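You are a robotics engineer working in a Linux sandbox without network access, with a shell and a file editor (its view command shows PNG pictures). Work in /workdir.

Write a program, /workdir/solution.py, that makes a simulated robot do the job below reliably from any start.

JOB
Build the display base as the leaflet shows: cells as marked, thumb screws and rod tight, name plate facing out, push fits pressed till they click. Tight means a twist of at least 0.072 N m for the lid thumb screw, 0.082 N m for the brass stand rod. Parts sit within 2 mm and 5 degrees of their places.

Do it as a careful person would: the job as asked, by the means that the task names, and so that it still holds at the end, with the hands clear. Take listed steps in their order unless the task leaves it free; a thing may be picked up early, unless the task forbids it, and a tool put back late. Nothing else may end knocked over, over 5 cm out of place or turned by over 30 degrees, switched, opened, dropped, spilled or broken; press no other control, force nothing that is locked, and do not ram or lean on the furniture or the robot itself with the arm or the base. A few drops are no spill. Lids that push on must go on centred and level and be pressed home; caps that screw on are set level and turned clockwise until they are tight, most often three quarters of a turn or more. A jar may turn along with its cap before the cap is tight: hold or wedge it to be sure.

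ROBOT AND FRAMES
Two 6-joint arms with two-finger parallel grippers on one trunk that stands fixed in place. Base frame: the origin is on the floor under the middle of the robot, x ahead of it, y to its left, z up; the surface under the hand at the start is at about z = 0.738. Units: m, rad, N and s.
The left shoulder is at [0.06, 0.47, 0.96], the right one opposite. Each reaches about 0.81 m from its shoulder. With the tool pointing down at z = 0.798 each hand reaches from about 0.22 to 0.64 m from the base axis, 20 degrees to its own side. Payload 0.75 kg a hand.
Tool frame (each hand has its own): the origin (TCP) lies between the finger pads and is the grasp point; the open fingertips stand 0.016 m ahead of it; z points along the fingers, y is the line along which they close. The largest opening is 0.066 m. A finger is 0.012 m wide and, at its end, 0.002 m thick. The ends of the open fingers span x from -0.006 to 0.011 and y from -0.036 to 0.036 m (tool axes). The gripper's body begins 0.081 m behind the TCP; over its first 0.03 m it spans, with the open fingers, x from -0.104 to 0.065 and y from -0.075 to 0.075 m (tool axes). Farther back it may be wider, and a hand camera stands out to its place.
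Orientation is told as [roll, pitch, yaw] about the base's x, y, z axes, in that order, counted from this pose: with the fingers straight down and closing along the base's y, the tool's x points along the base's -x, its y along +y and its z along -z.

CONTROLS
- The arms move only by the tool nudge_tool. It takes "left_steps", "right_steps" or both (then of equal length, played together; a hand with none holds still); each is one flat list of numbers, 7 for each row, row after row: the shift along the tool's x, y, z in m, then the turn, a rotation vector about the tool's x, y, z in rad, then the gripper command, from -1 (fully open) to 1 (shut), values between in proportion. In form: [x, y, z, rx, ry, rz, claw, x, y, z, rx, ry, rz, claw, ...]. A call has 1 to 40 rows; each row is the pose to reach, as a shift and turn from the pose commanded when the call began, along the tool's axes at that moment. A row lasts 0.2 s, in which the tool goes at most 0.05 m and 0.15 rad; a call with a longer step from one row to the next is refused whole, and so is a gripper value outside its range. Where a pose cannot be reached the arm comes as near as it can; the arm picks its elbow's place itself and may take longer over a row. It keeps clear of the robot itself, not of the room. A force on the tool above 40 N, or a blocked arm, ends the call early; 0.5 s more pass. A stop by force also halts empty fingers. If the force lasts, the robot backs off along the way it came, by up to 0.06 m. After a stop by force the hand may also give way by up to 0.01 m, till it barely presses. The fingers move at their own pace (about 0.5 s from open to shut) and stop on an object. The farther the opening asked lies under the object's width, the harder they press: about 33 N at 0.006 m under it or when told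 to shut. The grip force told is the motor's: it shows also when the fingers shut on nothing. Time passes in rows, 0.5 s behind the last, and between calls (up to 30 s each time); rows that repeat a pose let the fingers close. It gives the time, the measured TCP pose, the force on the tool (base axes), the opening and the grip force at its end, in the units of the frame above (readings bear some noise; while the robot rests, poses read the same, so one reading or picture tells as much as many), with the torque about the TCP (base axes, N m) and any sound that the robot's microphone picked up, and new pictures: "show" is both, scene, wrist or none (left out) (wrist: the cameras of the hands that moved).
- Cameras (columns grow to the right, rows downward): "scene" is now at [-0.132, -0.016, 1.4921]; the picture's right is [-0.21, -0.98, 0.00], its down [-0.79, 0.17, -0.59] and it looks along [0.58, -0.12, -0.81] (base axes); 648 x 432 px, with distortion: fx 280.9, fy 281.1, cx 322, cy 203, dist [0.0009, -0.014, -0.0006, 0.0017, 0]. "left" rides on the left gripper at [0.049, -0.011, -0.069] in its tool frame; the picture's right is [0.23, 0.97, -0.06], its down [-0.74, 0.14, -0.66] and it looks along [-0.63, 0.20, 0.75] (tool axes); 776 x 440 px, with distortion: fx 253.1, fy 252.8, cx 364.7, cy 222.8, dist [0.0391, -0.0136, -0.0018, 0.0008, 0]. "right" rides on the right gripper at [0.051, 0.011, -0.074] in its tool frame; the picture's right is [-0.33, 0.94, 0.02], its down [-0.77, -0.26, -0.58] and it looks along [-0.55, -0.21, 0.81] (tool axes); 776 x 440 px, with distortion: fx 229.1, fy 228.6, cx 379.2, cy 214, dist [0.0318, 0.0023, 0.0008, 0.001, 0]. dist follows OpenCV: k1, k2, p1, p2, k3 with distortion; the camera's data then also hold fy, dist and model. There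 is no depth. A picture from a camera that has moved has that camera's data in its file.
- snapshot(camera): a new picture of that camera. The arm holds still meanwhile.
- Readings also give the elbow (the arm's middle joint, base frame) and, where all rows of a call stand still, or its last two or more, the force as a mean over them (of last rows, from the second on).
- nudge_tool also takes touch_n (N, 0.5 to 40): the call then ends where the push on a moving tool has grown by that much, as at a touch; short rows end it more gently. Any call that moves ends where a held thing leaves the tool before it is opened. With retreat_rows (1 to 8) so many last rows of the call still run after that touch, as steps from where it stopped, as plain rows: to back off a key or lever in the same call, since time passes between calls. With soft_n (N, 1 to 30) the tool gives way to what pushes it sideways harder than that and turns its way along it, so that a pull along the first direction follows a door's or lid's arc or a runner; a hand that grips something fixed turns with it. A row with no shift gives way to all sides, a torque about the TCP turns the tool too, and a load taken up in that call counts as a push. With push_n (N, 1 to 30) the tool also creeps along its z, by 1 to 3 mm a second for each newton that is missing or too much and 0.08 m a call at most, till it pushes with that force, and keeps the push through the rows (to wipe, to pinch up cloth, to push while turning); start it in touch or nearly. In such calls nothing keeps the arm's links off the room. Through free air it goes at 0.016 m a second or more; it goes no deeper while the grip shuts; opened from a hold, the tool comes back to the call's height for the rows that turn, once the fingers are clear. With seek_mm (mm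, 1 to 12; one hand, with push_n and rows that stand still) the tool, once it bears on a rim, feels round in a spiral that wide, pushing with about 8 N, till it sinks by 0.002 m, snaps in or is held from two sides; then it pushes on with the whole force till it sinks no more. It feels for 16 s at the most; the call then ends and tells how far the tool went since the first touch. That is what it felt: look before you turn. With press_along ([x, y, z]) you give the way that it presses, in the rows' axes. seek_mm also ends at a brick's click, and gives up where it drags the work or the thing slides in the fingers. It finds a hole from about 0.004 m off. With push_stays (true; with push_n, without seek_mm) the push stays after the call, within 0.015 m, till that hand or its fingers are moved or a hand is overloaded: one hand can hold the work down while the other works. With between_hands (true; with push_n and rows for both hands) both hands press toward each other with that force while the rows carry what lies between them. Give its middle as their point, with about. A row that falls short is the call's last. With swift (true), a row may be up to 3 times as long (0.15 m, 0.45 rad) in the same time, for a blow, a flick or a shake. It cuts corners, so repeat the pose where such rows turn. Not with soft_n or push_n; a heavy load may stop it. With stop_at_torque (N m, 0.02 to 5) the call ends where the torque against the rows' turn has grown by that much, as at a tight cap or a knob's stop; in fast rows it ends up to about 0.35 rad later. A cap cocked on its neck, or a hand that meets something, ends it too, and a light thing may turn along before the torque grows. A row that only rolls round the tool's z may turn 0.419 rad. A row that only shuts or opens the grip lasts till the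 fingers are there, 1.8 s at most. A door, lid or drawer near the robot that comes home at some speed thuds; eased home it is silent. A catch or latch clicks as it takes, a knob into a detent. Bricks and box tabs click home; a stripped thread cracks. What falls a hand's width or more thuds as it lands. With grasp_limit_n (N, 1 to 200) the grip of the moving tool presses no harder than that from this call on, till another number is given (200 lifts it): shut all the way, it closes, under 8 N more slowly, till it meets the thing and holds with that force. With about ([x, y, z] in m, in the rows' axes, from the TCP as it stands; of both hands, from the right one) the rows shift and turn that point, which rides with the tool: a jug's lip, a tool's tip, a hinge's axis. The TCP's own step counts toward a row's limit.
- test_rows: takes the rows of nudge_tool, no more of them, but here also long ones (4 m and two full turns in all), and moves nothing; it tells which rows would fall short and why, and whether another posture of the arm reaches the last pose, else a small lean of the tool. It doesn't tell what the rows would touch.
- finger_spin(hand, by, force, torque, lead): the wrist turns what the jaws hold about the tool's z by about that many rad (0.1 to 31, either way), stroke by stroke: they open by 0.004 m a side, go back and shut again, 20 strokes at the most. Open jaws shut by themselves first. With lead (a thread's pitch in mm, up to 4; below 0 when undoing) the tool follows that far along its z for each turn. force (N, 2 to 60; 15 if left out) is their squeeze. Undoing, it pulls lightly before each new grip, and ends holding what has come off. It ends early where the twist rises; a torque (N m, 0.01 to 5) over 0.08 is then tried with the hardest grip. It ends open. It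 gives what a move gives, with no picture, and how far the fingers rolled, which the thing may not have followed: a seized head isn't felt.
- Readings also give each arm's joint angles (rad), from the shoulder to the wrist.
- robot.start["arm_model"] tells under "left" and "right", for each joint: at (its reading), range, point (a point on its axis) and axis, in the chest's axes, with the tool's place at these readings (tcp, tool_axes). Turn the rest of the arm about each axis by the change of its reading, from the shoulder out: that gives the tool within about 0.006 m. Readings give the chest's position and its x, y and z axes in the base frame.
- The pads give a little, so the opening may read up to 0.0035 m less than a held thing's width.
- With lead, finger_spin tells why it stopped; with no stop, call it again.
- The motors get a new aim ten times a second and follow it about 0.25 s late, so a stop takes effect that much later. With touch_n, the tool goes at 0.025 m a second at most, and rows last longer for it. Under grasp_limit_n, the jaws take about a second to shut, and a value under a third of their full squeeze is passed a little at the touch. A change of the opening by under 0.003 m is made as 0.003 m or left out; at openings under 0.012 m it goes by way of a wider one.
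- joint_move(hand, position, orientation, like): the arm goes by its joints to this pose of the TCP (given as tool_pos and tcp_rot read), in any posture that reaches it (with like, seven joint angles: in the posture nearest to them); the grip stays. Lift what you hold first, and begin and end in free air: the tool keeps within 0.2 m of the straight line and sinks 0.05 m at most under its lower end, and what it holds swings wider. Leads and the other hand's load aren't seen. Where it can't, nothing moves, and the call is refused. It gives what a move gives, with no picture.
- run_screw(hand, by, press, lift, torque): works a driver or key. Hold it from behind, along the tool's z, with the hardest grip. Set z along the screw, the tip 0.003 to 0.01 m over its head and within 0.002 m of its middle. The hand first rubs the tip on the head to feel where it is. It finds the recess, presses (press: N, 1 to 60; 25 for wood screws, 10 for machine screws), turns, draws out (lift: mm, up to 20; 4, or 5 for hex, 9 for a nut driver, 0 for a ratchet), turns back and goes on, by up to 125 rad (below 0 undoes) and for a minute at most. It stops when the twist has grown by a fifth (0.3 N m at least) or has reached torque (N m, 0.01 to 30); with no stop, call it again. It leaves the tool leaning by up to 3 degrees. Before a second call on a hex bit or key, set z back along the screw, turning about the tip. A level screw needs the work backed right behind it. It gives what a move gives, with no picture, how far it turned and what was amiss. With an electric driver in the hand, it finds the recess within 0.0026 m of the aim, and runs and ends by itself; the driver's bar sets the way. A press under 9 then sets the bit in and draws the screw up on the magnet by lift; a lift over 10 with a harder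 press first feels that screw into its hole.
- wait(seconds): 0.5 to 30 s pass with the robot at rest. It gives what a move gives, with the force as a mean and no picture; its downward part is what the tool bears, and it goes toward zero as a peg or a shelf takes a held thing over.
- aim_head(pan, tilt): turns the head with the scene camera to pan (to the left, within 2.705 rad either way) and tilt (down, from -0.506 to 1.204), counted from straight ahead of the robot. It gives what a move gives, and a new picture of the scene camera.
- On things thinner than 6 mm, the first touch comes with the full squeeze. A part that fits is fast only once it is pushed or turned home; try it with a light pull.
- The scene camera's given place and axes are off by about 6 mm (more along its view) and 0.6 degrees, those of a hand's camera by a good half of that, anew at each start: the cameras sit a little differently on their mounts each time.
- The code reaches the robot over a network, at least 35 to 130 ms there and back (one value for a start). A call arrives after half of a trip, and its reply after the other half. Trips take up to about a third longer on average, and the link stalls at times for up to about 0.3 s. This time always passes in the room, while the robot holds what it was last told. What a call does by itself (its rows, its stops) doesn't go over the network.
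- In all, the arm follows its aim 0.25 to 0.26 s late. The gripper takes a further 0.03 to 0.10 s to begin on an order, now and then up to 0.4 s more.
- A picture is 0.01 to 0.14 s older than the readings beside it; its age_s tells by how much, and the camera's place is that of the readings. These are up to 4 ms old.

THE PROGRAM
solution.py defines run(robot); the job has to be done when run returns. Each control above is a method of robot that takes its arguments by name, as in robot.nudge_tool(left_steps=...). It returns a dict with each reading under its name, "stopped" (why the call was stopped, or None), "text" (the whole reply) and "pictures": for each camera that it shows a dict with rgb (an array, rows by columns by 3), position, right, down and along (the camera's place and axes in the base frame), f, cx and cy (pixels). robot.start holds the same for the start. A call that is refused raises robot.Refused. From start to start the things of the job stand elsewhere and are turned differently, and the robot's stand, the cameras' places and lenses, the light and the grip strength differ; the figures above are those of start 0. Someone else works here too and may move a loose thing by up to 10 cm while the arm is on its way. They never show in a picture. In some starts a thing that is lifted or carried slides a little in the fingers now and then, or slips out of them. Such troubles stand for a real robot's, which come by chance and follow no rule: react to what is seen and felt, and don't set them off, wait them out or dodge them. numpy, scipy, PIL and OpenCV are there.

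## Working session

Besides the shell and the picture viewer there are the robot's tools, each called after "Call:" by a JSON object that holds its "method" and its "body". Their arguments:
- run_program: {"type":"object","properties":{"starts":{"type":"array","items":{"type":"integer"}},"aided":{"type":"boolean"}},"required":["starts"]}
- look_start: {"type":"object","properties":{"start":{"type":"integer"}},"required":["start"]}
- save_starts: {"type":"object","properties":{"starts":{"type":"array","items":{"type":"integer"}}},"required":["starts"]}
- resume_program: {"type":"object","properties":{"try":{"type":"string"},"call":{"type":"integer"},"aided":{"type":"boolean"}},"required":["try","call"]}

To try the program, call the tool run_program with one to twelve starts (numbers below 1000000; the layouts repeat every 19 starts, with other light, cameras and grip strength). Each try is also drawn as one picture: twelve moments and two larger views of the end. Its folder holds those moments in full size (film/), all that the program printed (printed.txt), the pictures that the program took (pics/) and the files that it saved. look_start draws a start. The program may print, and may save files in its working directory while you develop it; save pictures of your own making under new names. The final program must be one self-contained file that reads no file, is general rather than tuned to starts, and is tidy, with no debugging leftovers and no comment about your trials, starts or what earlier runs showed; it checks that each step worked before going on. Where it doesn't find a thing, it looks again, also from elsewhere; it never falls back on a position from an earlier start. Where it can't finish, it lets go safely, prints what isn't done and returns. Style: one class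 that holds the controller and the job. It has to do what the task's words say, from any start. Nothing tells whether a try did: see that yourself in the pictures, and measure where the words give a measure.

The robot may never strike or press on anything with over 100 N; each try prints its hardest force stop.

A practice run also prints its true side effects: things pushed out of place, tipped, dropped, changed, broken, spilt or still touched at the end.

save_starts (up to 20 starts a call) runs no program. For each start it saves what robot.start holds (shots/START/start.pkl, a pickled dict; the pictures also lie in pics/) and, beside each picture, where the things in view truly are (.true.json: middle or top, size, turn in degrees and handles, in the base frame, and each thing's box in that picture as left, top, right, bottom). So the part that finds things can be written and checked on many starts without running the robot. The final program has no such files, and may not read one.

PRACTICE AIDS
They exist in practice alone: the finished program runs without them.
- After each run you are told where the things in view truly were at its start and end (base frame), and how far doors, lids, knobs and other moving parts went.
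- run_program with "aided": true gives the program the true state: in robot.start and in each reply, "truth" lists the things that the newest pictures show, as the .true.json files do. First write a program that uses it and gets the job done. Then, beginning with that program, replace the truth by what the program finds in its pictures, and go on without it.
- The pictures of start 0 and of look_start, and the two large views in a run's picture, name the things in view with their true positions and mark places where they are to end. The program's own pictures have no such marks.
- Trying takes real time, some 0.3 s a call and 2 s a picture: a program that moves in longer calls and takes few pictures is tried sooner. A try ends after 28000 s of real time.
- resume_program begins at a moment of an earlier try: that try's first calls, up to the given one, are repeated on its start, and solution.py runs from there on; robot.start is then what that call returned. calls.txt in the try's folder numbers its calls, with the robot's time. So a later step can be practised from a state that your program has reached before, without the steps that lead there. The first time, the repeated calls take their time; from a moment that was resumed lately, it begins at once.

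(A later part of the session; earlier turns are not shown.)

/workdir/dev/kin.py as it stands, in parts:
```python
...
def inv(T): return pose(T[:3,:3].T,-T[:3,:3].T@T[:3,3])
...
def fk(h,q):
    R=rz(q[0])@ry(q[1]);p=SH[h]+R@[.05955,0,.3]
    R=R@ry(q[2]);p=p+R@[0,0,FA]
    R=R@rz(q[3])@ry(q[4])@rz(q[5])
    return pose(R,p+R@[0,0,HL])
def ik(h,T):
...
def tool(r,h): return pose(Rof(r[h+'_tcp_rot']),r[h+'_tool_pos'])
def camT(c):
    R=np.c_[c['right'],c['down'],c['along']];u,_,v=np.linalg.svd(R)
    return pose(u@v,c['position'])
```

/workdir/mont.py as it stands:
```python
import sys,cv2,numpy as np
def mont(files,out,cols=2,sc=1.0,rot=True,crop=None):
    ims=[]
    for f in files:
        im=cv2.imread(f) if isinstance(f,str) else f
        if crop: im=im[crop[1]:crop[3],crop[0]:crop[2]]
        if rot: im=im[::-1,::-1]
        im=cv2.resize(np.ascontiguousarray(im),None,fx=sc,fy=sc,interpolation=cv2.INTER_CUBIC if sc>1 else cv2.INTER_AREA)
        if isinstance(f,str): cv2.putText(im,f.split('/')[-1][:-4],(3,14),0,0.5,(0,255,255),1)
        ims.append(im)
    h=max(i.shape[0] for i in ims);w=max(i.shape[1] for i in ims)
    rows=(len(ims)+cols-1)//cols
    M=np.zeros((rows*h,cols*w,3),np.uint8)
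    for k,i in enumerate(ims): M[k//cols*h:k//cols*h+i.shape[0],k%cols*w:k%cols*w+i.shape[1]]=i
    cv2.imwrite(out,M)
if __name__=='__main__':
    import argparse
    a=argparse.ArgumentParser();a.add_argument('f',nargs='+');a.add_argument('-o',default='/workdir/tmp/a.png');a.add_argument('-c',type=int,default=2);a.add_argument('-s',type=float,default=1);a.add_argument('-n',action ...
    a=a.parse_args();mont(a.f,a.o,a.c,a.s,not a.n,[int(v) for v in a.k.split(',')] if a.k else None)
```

View /workdir/tmp/a.png

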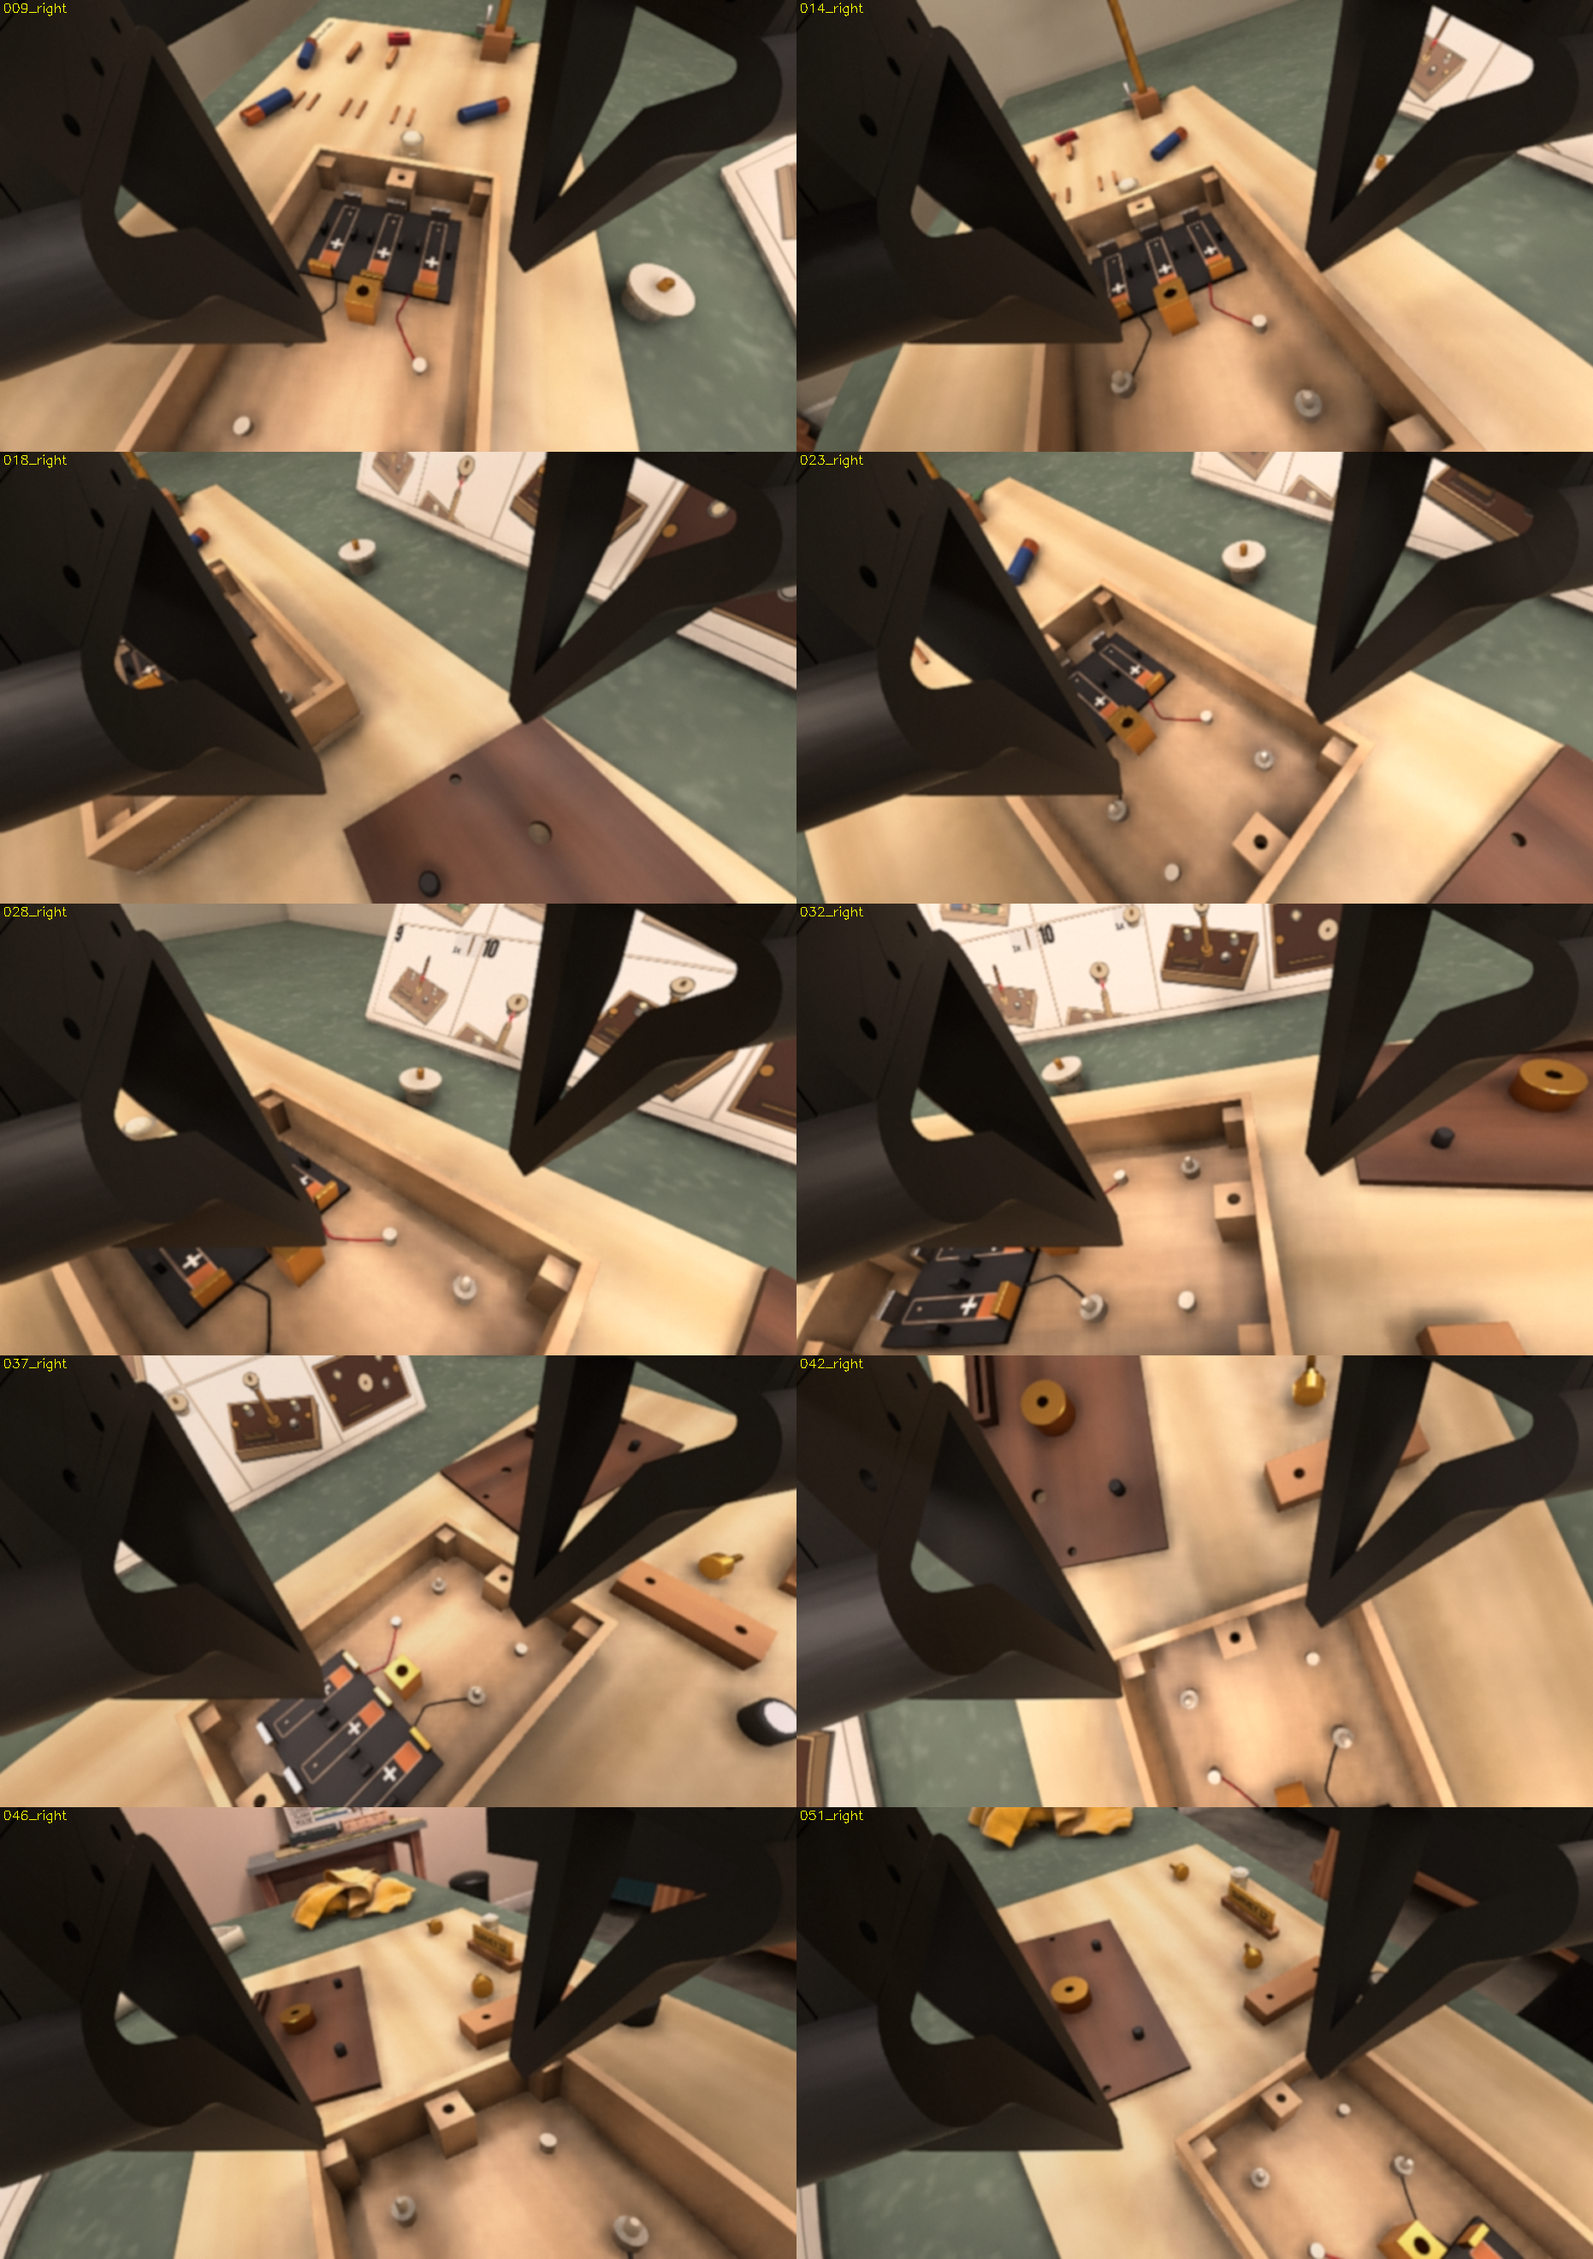

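```bash
cd /workdir; python3 - <<'E'
import sys; sys.path.insert(0,'dev')
from kin import *
import pickle
np.set_printoptions(precision=1,suppress=True,linewidth=170)
for run in ('004_start0','004_start13'):
  L=pickle.load(open(f'runs/{run}/log.pkl','rb'))['log']
  qp=None
  for i,(h,Ts,r) in enumerate(L):
    if h!='right': continue
    qc=ik(h,Ts[-1]);T=tool(r,h);q=ik(h,T);qr=np.delete(r['right_joint angles'],2)
    if qp is not None and ((i<14 or 69<=i<=94 or 114<i<130) if run=='004_start0' else (i<8)): print(i,'dcmd',(qc-qp)*1000,'err',(qr-qc)*1000,'p',(T[:3,3]-Ts[-1][:3,3])*1000,'fk',round(np.linalg.norm(fk(h,qr)[:3,3]-T[:3,3])*1000,1),r['right_wrist_force'])
    qp=qc
E
```

```text
2 dcmd [1139.9  610.4 -589.     0.   -21.4 1139.9] err [-1.5 11.5  8.5 -0.   2.4 -6.5] p [-1.6 -2.4 -7.4] fk 0.4 [-3.9, -2.5, 0.1]
3 dcmd [   90.4   531.4  -589.1   -29.7    25.6 -2334.6] err [-2.9  9.1 11.6 -1.3  2.8  0.1] p [-2.  -4.5 -9.2] fk 0.5 [-7.3, -6.8, 0.3]
4 dcmd [  86.9   63.2 -101.5    7.   -18.   259.3] err [ 3.3  6.9 19.1 -1.3 -0.2 -1.2] p [-4.7 -2.8 -9.8] fk 0.3 [-6.6, -7.6, 0.2]
5 dcmd [  49.9 -366.9  851.4 -710.6 -671.4  319.7] err [-3.6 31.7  3.7  3.3  2.2 -4.9] p [ -2.9  -5.9 -18.4] fk 0.4 [4.4, 5.8, -2.3]
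6 dcmd [-157.9  313.2 -689.4 1026.2  583.7   37.1] err [ 3.3 10.5  8.1 -2.9  1.6 -5. ] p [-4.3 -2.4 -9.2] fk 1.0 [-7.3, -6.4, -0.2]
7 dcmd [ -22.1 -197.1  362.2 -315.8 -197.4  177.1] err [ 4.4 32.6  7.8  1.9  4.  -6. ] p [ -7.1  -2.6 -19.3] fk 0.8 [6.1, 5.7, -2.9]
8 dcmd [-127.3  137.8 -268.6  130.2  252.3   48.5] err [ 0.6  6.8 17.4 -2.3 -4.3 -3.5] p [-4.1 -2.9 -8. ] fk 0.7 [-7.4, -4.6, 1.0]
9 dcmd [ 200.9 -168.6  305.6 -312.8 -400.5  211.7] err [ 5.8 33.5 -0.2  6.5  9.2 -6.2] p [ -6.9  -2.  -20. ] fk 1.3 [5.4, 5.0, -2.6]
10 dcmd [ -15.5  -97.6  261.3  488.1 -260.5   44. ] err [ 3.3 34.1 -2.5 -4.6  9.7 -3.2] p [ -5.1  -2.6 -17.3] fk 0.7 [5.7, 5.2, -2.3]
11 dcmd [   8.5  444.6 -949.8 -192.4  919.1  116.2] err [-3.2  2.5 22.3  3.8 -9.4 -2.4] p [-2.  -3.3 -7.9] fk 0.3 [-7.4, -8.1, 0.3]
12 dcmd [  27.4 -403.7  783.6 -323.8 -648.5   88.3] err [-4.6 36.2 -2.3  6.5  8.1 -4.7] p [ -3.1  -4.7 -19.4] fk 0.8 [5.6, 5.9, -3.2]
13 dcmd [  29.6  248.4 -422.9  152.6  159.7   84.6] err [ 2.8 14.8  1.6 -5.1  3.4 -4.3] p [-2.5 -1.8 -9.2] fk 0.2 [-5.9, -6.2, 0.8]
69 dcmd [-167.8 -157.4  -72.9    0.   230.3 1402.2] err [ 5.7 37.   8.  -2.   5.4 -1.3] p [ -6.2  -2.4 -20.4] fk 0.4 [0.7, 1.3, -3.9]
70 dcmd [ -56.8  248.8 -246.    -0.    -2.8  -56.8] err [-2.5  3.2 20.  -2.   5.2  1.5] p [-4.5 -5.9 -7.5] fk 0.3 [-6.4, -5.3, 0.5]
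71 dcmd [ 0.  0.  0. -0. -0.  0.] err [-2.5  3.2 20.  -2.   5.2  1.5] p [-4.5 -5.9 -7.5] fk 0.3 [-5.9, -4.3, 0.5]
72 dcmd [ -2.4   6.5 -12.4   0.    5.9  -2.4] err [-0.2  4.7 18.4 -2.  -0.7  1.8] p [-4.3 -4.1 -8.4] fk 0.7 [-6.8, -5.8, 1.2]
73 dcmd [ -2.4   6.6 -12.6   0.    6.   -2.4] err [ 2.2  7.1 10.  -2.   3.3  2.2] p [-4.  -2.5 -7.5] fk 0.8 [-6.9, -5.3, 0.4]
74 dcmd [ -2.4   6.7 -12.9   0.    6.1  -2.4] err [ 4.5  7.3 14.9 -2.   1.2  2.5] p [-5.3 -1.8 -8. ] fk 0.3 [-6.1, -5.8, 0.5]
75 dcmd [ -2.3   6.9 -13.1   0.    6.2  -2.3] err [ 3.9 10.5  7.  -2.   5.   1.9] p [-4.  -2.  -8.1] fk 0.8 [-7.3, -5.1, 1.2]
76 dcmd [ -2.3   7.  -13.3   0.    6.4  -2.3] err [ 4.2 10.5  7.3 -2.   5.6  2.2] p [-4.9 -1.2 -7.9] fk 0.3 [-6.9, -6.4, 0.4]
77 dcmd [ -2.3   7.1 -13.6   0.    6.5  -2.3] err [ 2.5  9.4 10.9 -2.   4.2  1.5] p [-4.5 -1.8 -8. ] fk 0.7 [-6.6, -4.7, -0.2]
78 dcmd [ 2.3 -7.1 13.6  0.  -6.5  2.3] err [ 0.2 16.5  0.3 -2.   5.6 -0.8] p [-2.7 -1.9 -8.6] fk 0.8 [2.0, 2.6, 1.6]
79 dcmd [ 2.3 -7.  13.3  0.  -6.4  2.3] err [-2.1 23.5 -2.  -2.   9.  -3.1] p [ -2.2  -3.3 -11.6] fk 1.0 [3.8, 3.4, 0.2]
80 dcmd [ 2.3 -6.9 13.1  0.  -6.2  2.3] err [-4.5 28.3  5.9 -2.  -0.8 -5.5] p [ -2.2  -5.1 -17.5] fk 0.5 [6.9, 5.4, -0.9]
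81 dcmd [ 2.4 -6.7 12.9  0.  -6.1  2.4] err [-4.8 35.1  9.  -2.  -1.7 -4.8] p [ -3.3  -6.  -21.6] fk 0.8 [8.9, 7.3, -1.9]
82 dcmd [ 2.4 -6.6 12.6  0.  -6.   2.4] err [-3.2 34.7 11.4 -2.  -4.7 -5.2] p [ -3.6  -6.5 -22.4] fk 0.5 [7.2, 6.8, -2.4]
83 dcmd [ 2.4 -6.5 12.4  0.  -5.9  2.4] err [-4.5 39.2  5.  -2.   0.2 -5.5] p [ -2.8  -5.9 -22.5] fk 0.8 [8.4, 6.9, -1.7]
84 dcmd [ 2.4 -6.4 12.2  0.  -5.8  2.4] err [-2.9 38.7  2.7 -2.   0.  -4.9] p [ -3.1  -5.4 -21.9] fk 0.1 [8.4, 7.9, -2.1]
85 dcmd [ 2.4 -6.3 12.   0.  -5.7  2.4] err [-2.3 36.   4.7 -2.  -1.3 -3.3] p [ -3.5  -5.3 -21.4] fk 0.6 [7.9, 7.0, -2.5]
86 dcmd [ 2.4 -6.3 11.9  0.  -5.6  2.4] err [-2.8 39.2  2.9 -2.  -0.7 -4.8] p [ -3.2  -5.2 -21.6] fk 0.5 [8.6, 5.6, -2.7]
87 dcmd [ 2.4 -6.2 11.7  0.  -5.5  2.4] err [-1.2 40.4  2.2 -2.  -0.2 -3.2] p [ -3.5  -4.9 -22. ] fk 0.6 [8.1, 6.5, -1.8]
88 dcmd [ 2.4 -6.1 11.5  0.  -5.4  2.4] err [-3.6 41.5  0.7 -2.   0.2 -5.6] p [ -3.1  -5.4 -22.3] fk 0.5 [7.7, 6.9, -1.6]
89 dcmd [ 2.5 -6.  11.3  0.  -5.3  2.5] err [-1.1 36.5  7.3 -2.  -1.4 -5.1] p [ -3.8  -5.3 -21.8] fk 0.6 [8.0, 8.0, -2.9]
90 dcmd [ -4.9  12.1 -22.8   0.   10.8  -4.9] err [ 3.8 24.4 12.2 -2.  -4.2 -0.2] p [ -5.5  -2.9 -17.4] fk 0.8 [-1.8, -1.8, -1.0]
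91 dcmd [ -4.9  12.4 -23.5   0.   11.1  -4.9] err [ 3.7 14.  16.7 -2.  -6.3  1.7] p [ -5.1  -1.9 -11.8] fk 0.7 [-5.5, -3.5, -0.6]
92 dcmd [ -4.8  12.8 -24.3   0.   11.5  -4.8] err [ 2.5  6.2 17.  -2.  -5.8  1.5] p [-4.3 -1.6 -8.3] fk 0.7 [-7.1, -5.2, -0.1]
93 dcmd [0. 0. 0. 0. 0. 0.] err [ 2.5  6.2 17.  -2.  -5.8  1.5] p [-4.2 -1.6 -8.3] fk 0.6 [-6.7, -5.5, 0.7]
94 dcmd [  2.7   5.7 -10.8   0.    5.1   2.7] err [-0.3  5.6 20.7 -2.  -6.9 -1.3] p [-3.8 -3.2 -8.7] fk 0.7 [-6.6, -5.5, 0.3]
115 dcmd [0. 0. 0. 0. 0. 0.] err [-4.5  6.2 18.  -2.  -6.8 -5.5] p [-1.9 -4.8 -8.8] fk 0.5 [-6.1, -5.9, 0.3]
116 dcmd [ 0.  -2.4 -2.4  0.   4.8  0. ] err [-4.5  8.6 15.4 -2.  -4.6 -4.5] p [-2.  -4.6 -9.4] fk 0.8 [-5.0, -5.0, -0.3]
117 dcmd [ 0.  -2.3 -2.5  0.   4.8  0. ] err [-4.5 10.9 17.8 -2.  -6.4 -4.5] p [ -2.5  -5.1 -11.4] fk 0.7 [-4.3, -3.8, -0.6]
118 dcmd [ 0.  -2.3 -2.5  0.   4.8  0. ] err [-2.5 13.2 17.4 -2.  -6.2 -4.5] p [ -2.8  -4.8 -12.7] fk 0.5 [-4.5, -4.3, -0.1]
119 dcmd [ 0.  -2.3 -2.6  0.   4.9  0. ] err [-2.5 17.5 15.  -2.  -6.1 -4.5] p [ -2.6  -4.4 -12.9] fk 1.0 [-5.1, -3.7, -0.7]
120 dcmd [ 0.  -2.2 -2.7  0.   4.9  0. ] err [-2.5 19.7 11.6 -2.  -5.  -4.5] p [ -2.   -4.3 -13.3] fk 0.9 [-4.2, -4.1, -1.6]
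121 dcmd [ 0.  -2.2 -2.7  0.   4.9  0. ] err [-2.5 21.9 14.4 -2.  -6.9 -4.5] p [ -2.4  -4.7 -15.3] fk 0.9 [0.1, -1.4, -0.6]
122 dcmd [ 0.   2.2  2.7  0.  -4.9  0. ] err [-2.5 19.7 11.6 -2.  -2.  -4.5] p [ -2.4  -4.7 -13.3] fk 0.9 [0.3, -0.5, -0.6]
123 dcmd [ 0.   2.2  2.7  0.  -4.9  0. ] err [-2.5 17.5  9.  -2.   0.9 -4.5] p [ -2.1  -4.4 -11.3] fk 0.9 [-0.4, 1.6, -0.1]
124 dcmd [ 0.   2.3  2.6  0.  -4.9  0. ] err [-2.5 13.2  6.4 -2.   0.8 -4.5] p [-1.4 -3.4 -9.1] fk 0.3 [3.0, 2.6, 0.4]
125 dcmd [ 0.   2.3  2.5  0.  -4.8  0. ] err [-2.5 10.9  9.8 -2.  -1.4 -4.5] p [-1.6 -3.9 -9. ] fk 0.2 [2.9, 1.9, 2.0]
126 dcmd [ 0.   2.3  2.5  0.  -4.8  0. ] err [-2.5  8.6  8.4 -2.  -1.6 -4.5] p [-1.6 -3.4 -7.7] fk 0.7 [2.4, 1.6, 1.7]
127 dcmd [ 0.   2.4  2.4  0.  -4.8  0. ] err [-2.5  8.2  6.  -2.   3.2 -2.5] p [-1.8 -2.9 -5.8] fk 0.9 [-2.0, -2.6, 0.7]
128 dcmd [ 0.   2.4  2.3  0.  -4.7  0. ] err [-2.5  7.8  3.6 -2.   3.  -2.5] p [-1.1 -2.6 -5.4] fk 0.5 [-1.4, -1.2, 1.7]
129 dcmd [ 0.   2.4  2.3  0.  -4.7  0. ] err [-2.5  8.4  1.4 -2.   0.7 -2.5] p [-0.6 -2.  -4.4] fk 0.9 [0.3, -0.1, 1.4]
2 dcmd [1139.9  610.4 -589.     0.   -21.4 1139.9] err [ 5.5  3.5 12.5 -0.  10.4 -6.5] p [-6.  -1.3 -4.6] fk 0.5 [-5.3, -3.7, -0.3]
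3 dcmd [   79.3   618.6  -764.    -28.9   112.9 -2348.4] err [ -3.8  -5.1  39.5   0.9 -16.5  -2.1] p [-2.9 -5.  -9.7] fk 0.8 [-8.5, -7.6, -0.8]
4 dcmd [  80.8   63.6 -106.6    8.1  -13.4  253.7] err [ 2.4  8.2 17.1 -2.2  4.  -7.8] p [ -4.4  -3.1 -10.3] fk 0.2 [-7.4, -7.2, 0.5]
5 dcmd [  56.5 -437.7  961.  -667.5 -728.3  273.4] err [ -3.2  35.9   0.1  13.3   4.3 -11.2] p [ -3.6  -4.7 -20.3] fk 0.5 [5.3, 5.8, -3.7]
6 dcmd [-172.5  335.  -686.7  979.9  583.6   87.1] err [ 1.4 11.9  7.8 -7.6  0.7 -2.3] p [-2.8 -2.8 -9.6] fk 0.3 [-8.4, -7.7, 1.5]
7 dcmd [ -25.3 -219.1  390.8 -311.  -210.3  162.5] err [ -2.3  51.  -14.    5.4   9.9  -6.8] p [ -3.1  -2.8 -23.1] fk 0.5 [7.5, 6.4, -3.4]
```

```bash
cd /workdir; mkdir -p src; cat > dev/dv.py <<'E'
import sys; sys.path.insert(0,'/workdir/dev'); sys.path.insert(0,'/workdir')
import cv2,numpy as np,pickle
from mont import mont
def zoom(rgb,x0,y0,x1,y1,sc,step=10,gamma=1.0):
    im=np.ascontiguousarray(rgb[y0:y1,x0:x1,::-1])
    if gamma!=1: im=(255*(im/255.)**gamma).astype(np.uint8)
    im=cv2.resize(im,None,fx=sc,fy=sc,interpolation=cv2.INTER_CUBIC)
    for x in range(-(-x0//step)*step,x1,step):
        u=int((x-x0+.5)*sc)
        cv2.putText(im,str(x),(u-12,10),0,.33,(0,255,255),1)
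        for y in range(-(-y0//step)*step,y1,step):
            v=int((y-y0+.5)*sc); cv2.circle(im,(u,v),1,(255,255,0),-1)
            if x<x0+step: cv2.putText(im,str(y),(0,v+3),0,.33,(0,255,255),1)
    return im
def load(run): return pickle.load(open(f'/workdir/runs/{run}/log.pkl','rb'))
E
python3 - <<'E'
import sys; sys.path.insert(0,'dev')
from dv import *
D=load('004_start0')
F=[p for p in D['pics'] if p['tag']=='finger']
mont([zoom(F[i]['pic']['rgb'],0,100,776,440,2,40,.5) for i in (0,2,4,6)],'tmp/a.png',1,1,False)
E
```

```text
(no output)
```

View /workdir/tmp/a.png

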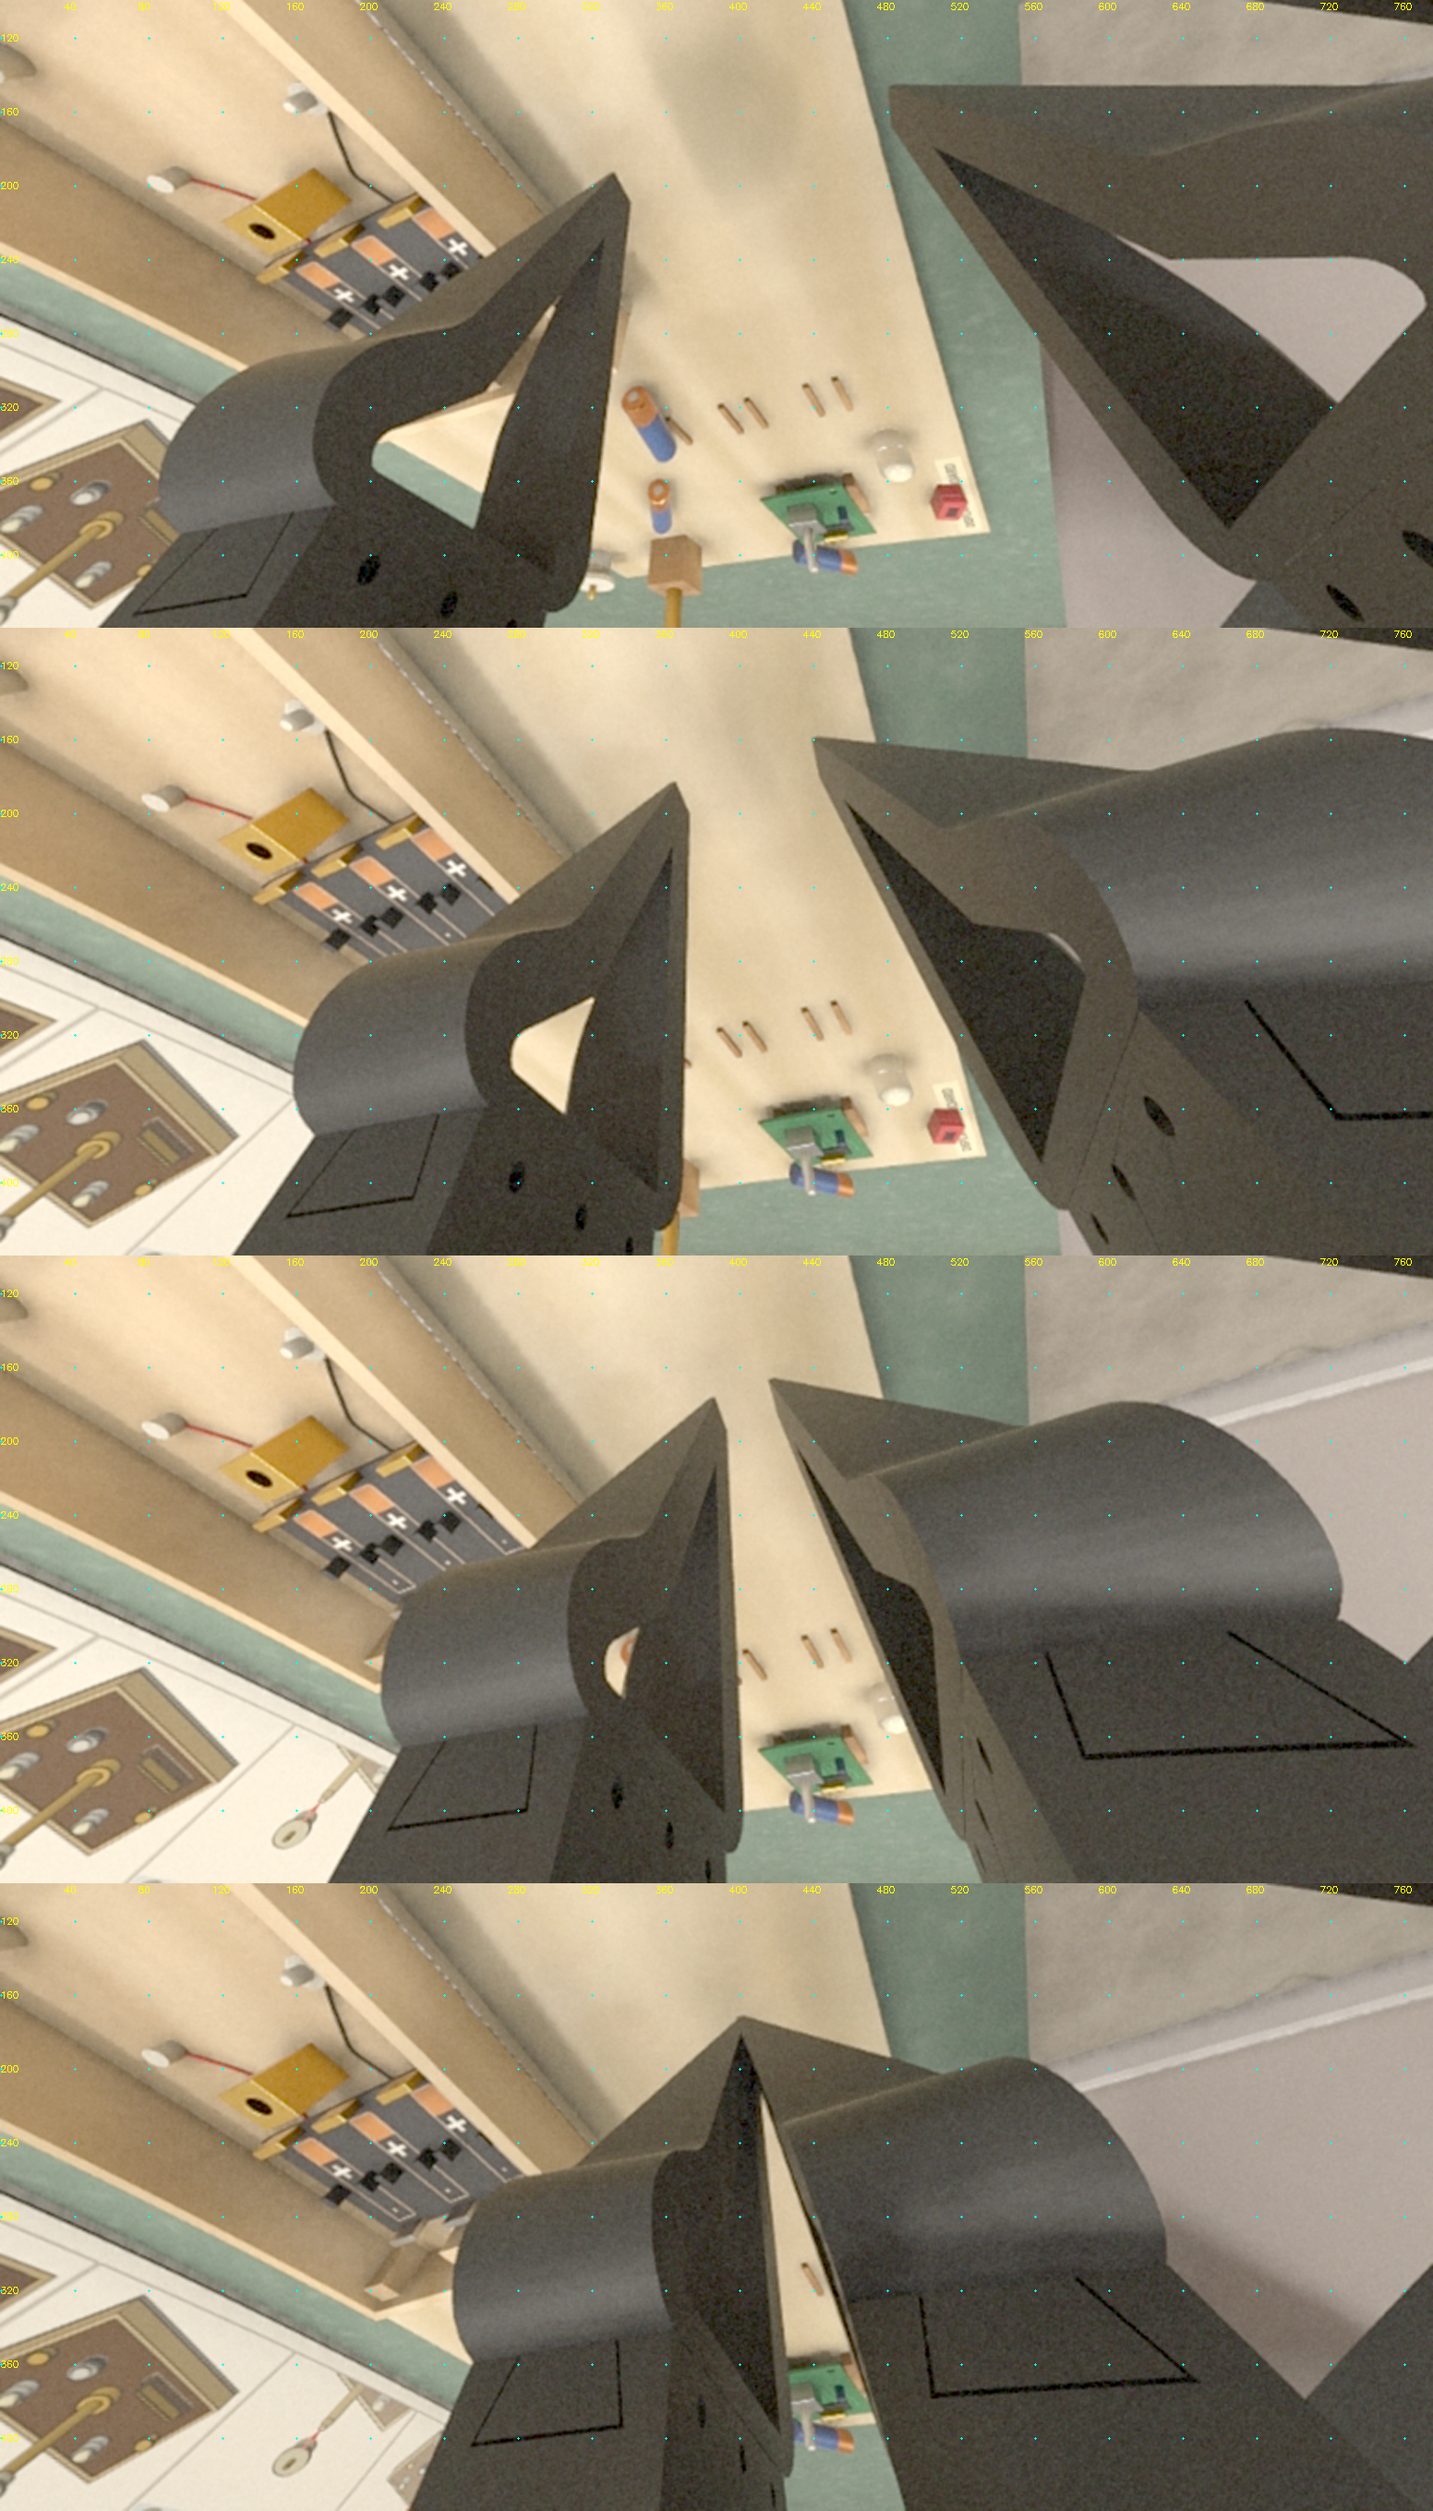

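```bash
cd /workdir; cat >> dev/dv.py <<'E'
def K_(c): return np.array([[c['f'],0,c['cx']],[0,c['fy'],c['cy']],[0,0,1]])
def ray(c,uv):
    n=cv2.undistortPoints(np.array(uv,float).reshape(-1,1,2),K_(c),np.array(c['dist'],float)).reshape(-1,2)
    d=np.c_[n,np.ones(len(n))];return d/np.linalg.norm(d,axis=1)[:,None]
def tri(O,Dr):
    A=sum(np.eye(3)-np.outer(d,d) for d in Dr);b=sum((np.eye(3)-np.outer(d,d))@o for o,d in zip(O,Dr))
    p=np.linalg.solve(A,b);return p,[round(float(np.linalg.norm(np.cross(p-o,d))*1000),2) for o,d in zip(O,Dr)]
E
python3 - <<'E'
import sys; sys.path.insert(0,'dev')
from dv import *
from kin import *
D=load('004_start0')
F=[p for p in D['pics'] if p['tag']=='finger']
c=F[0]['pic'];M=inv(tool(F[0]['r'],'right'))@camT(c)
for p in D['pics'][1:70:8]: print((inv(tool(p['r'],'right'))@camT(p['pic']))[:3,[3,2]].T.ravel())
obs={'A':[(-33,332.1,193.3),(33,481.4,146.4),(-16.45,365.2,183.2),(16.45,439.8,159.2),(-6.5,386,176.3),(6.5,416.3,166.7)],
'B':[(-33,340.6,208.8),(33,482.4,168.3),(-16.45,372.6,199.7),(16.45,443.5,180.5),(-6.5,392.9,193.8)],
'C':[(-33,318.3,408.7),(-16.45,368.4,404.4)],
'D':[(-33,246.3,277),(33,624.8,183.7),(-16.45,306.5,261),(16.45,512.3,208.2),(-6.5,346,251.4)],
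'E':[(-33,180.7,373.5),(-16.45,262.8,359.6),(16.45,615.7,291.4),(-6.5,318.3,347.9),(6.5,520.8,313.8)],
'F':[(-33,90.1,388.4),(-16.45,169.5,374.6),(-6.5,215.4,363.9)],
'H':[(-33,198.9,408.7),(33,767,396),(-16.45,279.9,396.9),(16.45,627.4,363.9),(-6.5,333.7,391.6),(6.5,532,370.8)]}
for k,o in obs.items():
  for sg in(-1,1):
    oo=[a for a in o if a[0]*sg>0]
    if len(oo)<2: continue
    p,e=tri([M[:3,3]-[0,a[0]/1000,0] for a in oo],[M[:3,:3]@ray(c,a[1:])[0] for a in oo]);print(k,sg,p*1000,e)
B=[p for p in D['pics'] if p['tag']=='box']
mont([cv2.putText(p['pic']['rgb'][::-1,::-1,::-1].copy(),str(i+1),(10,40),0,1.4,(0,255,255),3) for i,p in enumerate(D['pics'][1:55])],'tmp/a.png',6,.38,False)
E
```

```text
[ 0.0513  0.011  -0.0737 -0.5446 -0.2095  0.8121]
[ 0.0514  0.0107 -0.0734 -0.5452 -0.2098  0.8117]
[ 0.0516  0.0109 -0.0737 -0.5457 -0.2091  0.8115]
[ 0.0515  0.0105 -0.0736 -0.544  -0.2088  0.8127]
[ 0.0516  0.0106 -0.0734 -0.5458 -0.2109  0.811 ]
[ 0.0516  0.0115 -0.0739 -0.5445 -0.2104  0.8119]
[ 0.0514  0.0112 -0.0735 -0.5446 -0.2095  0.8121]
[ 0.0514  0.0108 -0.0735 -0.5443 -0.2102  0.8121]
[ 0.0515  0.0107 -0.0736 -0.5453 -0.211   0.8112]
A -1 [ 7.8128  3.393  18.4465] [0.01, 0.08, 0.1]
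A 1 [ 8.1009  4.1028 18.1924] [0.06, 0.07, 0.02]
B -1 [-1.1609  3.6743 17.7589] [0.08, 0.04, 0.05]
B 1 [-2.3404  3.8637 18.782 ] [0.18, 0.18]
C -1 [-28.2264  -4.6831 -50.2027] [0.13, 0.13]
D -1 [ 19.6238  -2.2897 -37.2404] [0.1, 0.08, 0.02]
D 1 [ 20.7589   8.7482 -38.2211] [0.21, 0.21]
E -1 [ 19.1238  -4.1758 -56.8878] [0.02, 0.15, 0.13]
E 1 [ 21.4409  11.3406 -57.0545] [0.47, 0.47]
F -1 [ 21.019  -21.0529 -57.4586] [0.19, 0.39, 0.21]
H -1 [ 12.0437  -4.3548 -59.8878] [0.09, 0.08, 0.16]
H 1 [ -0.7342  14.2603 -57.0376] [3.23, 2.83, 1.48]
```

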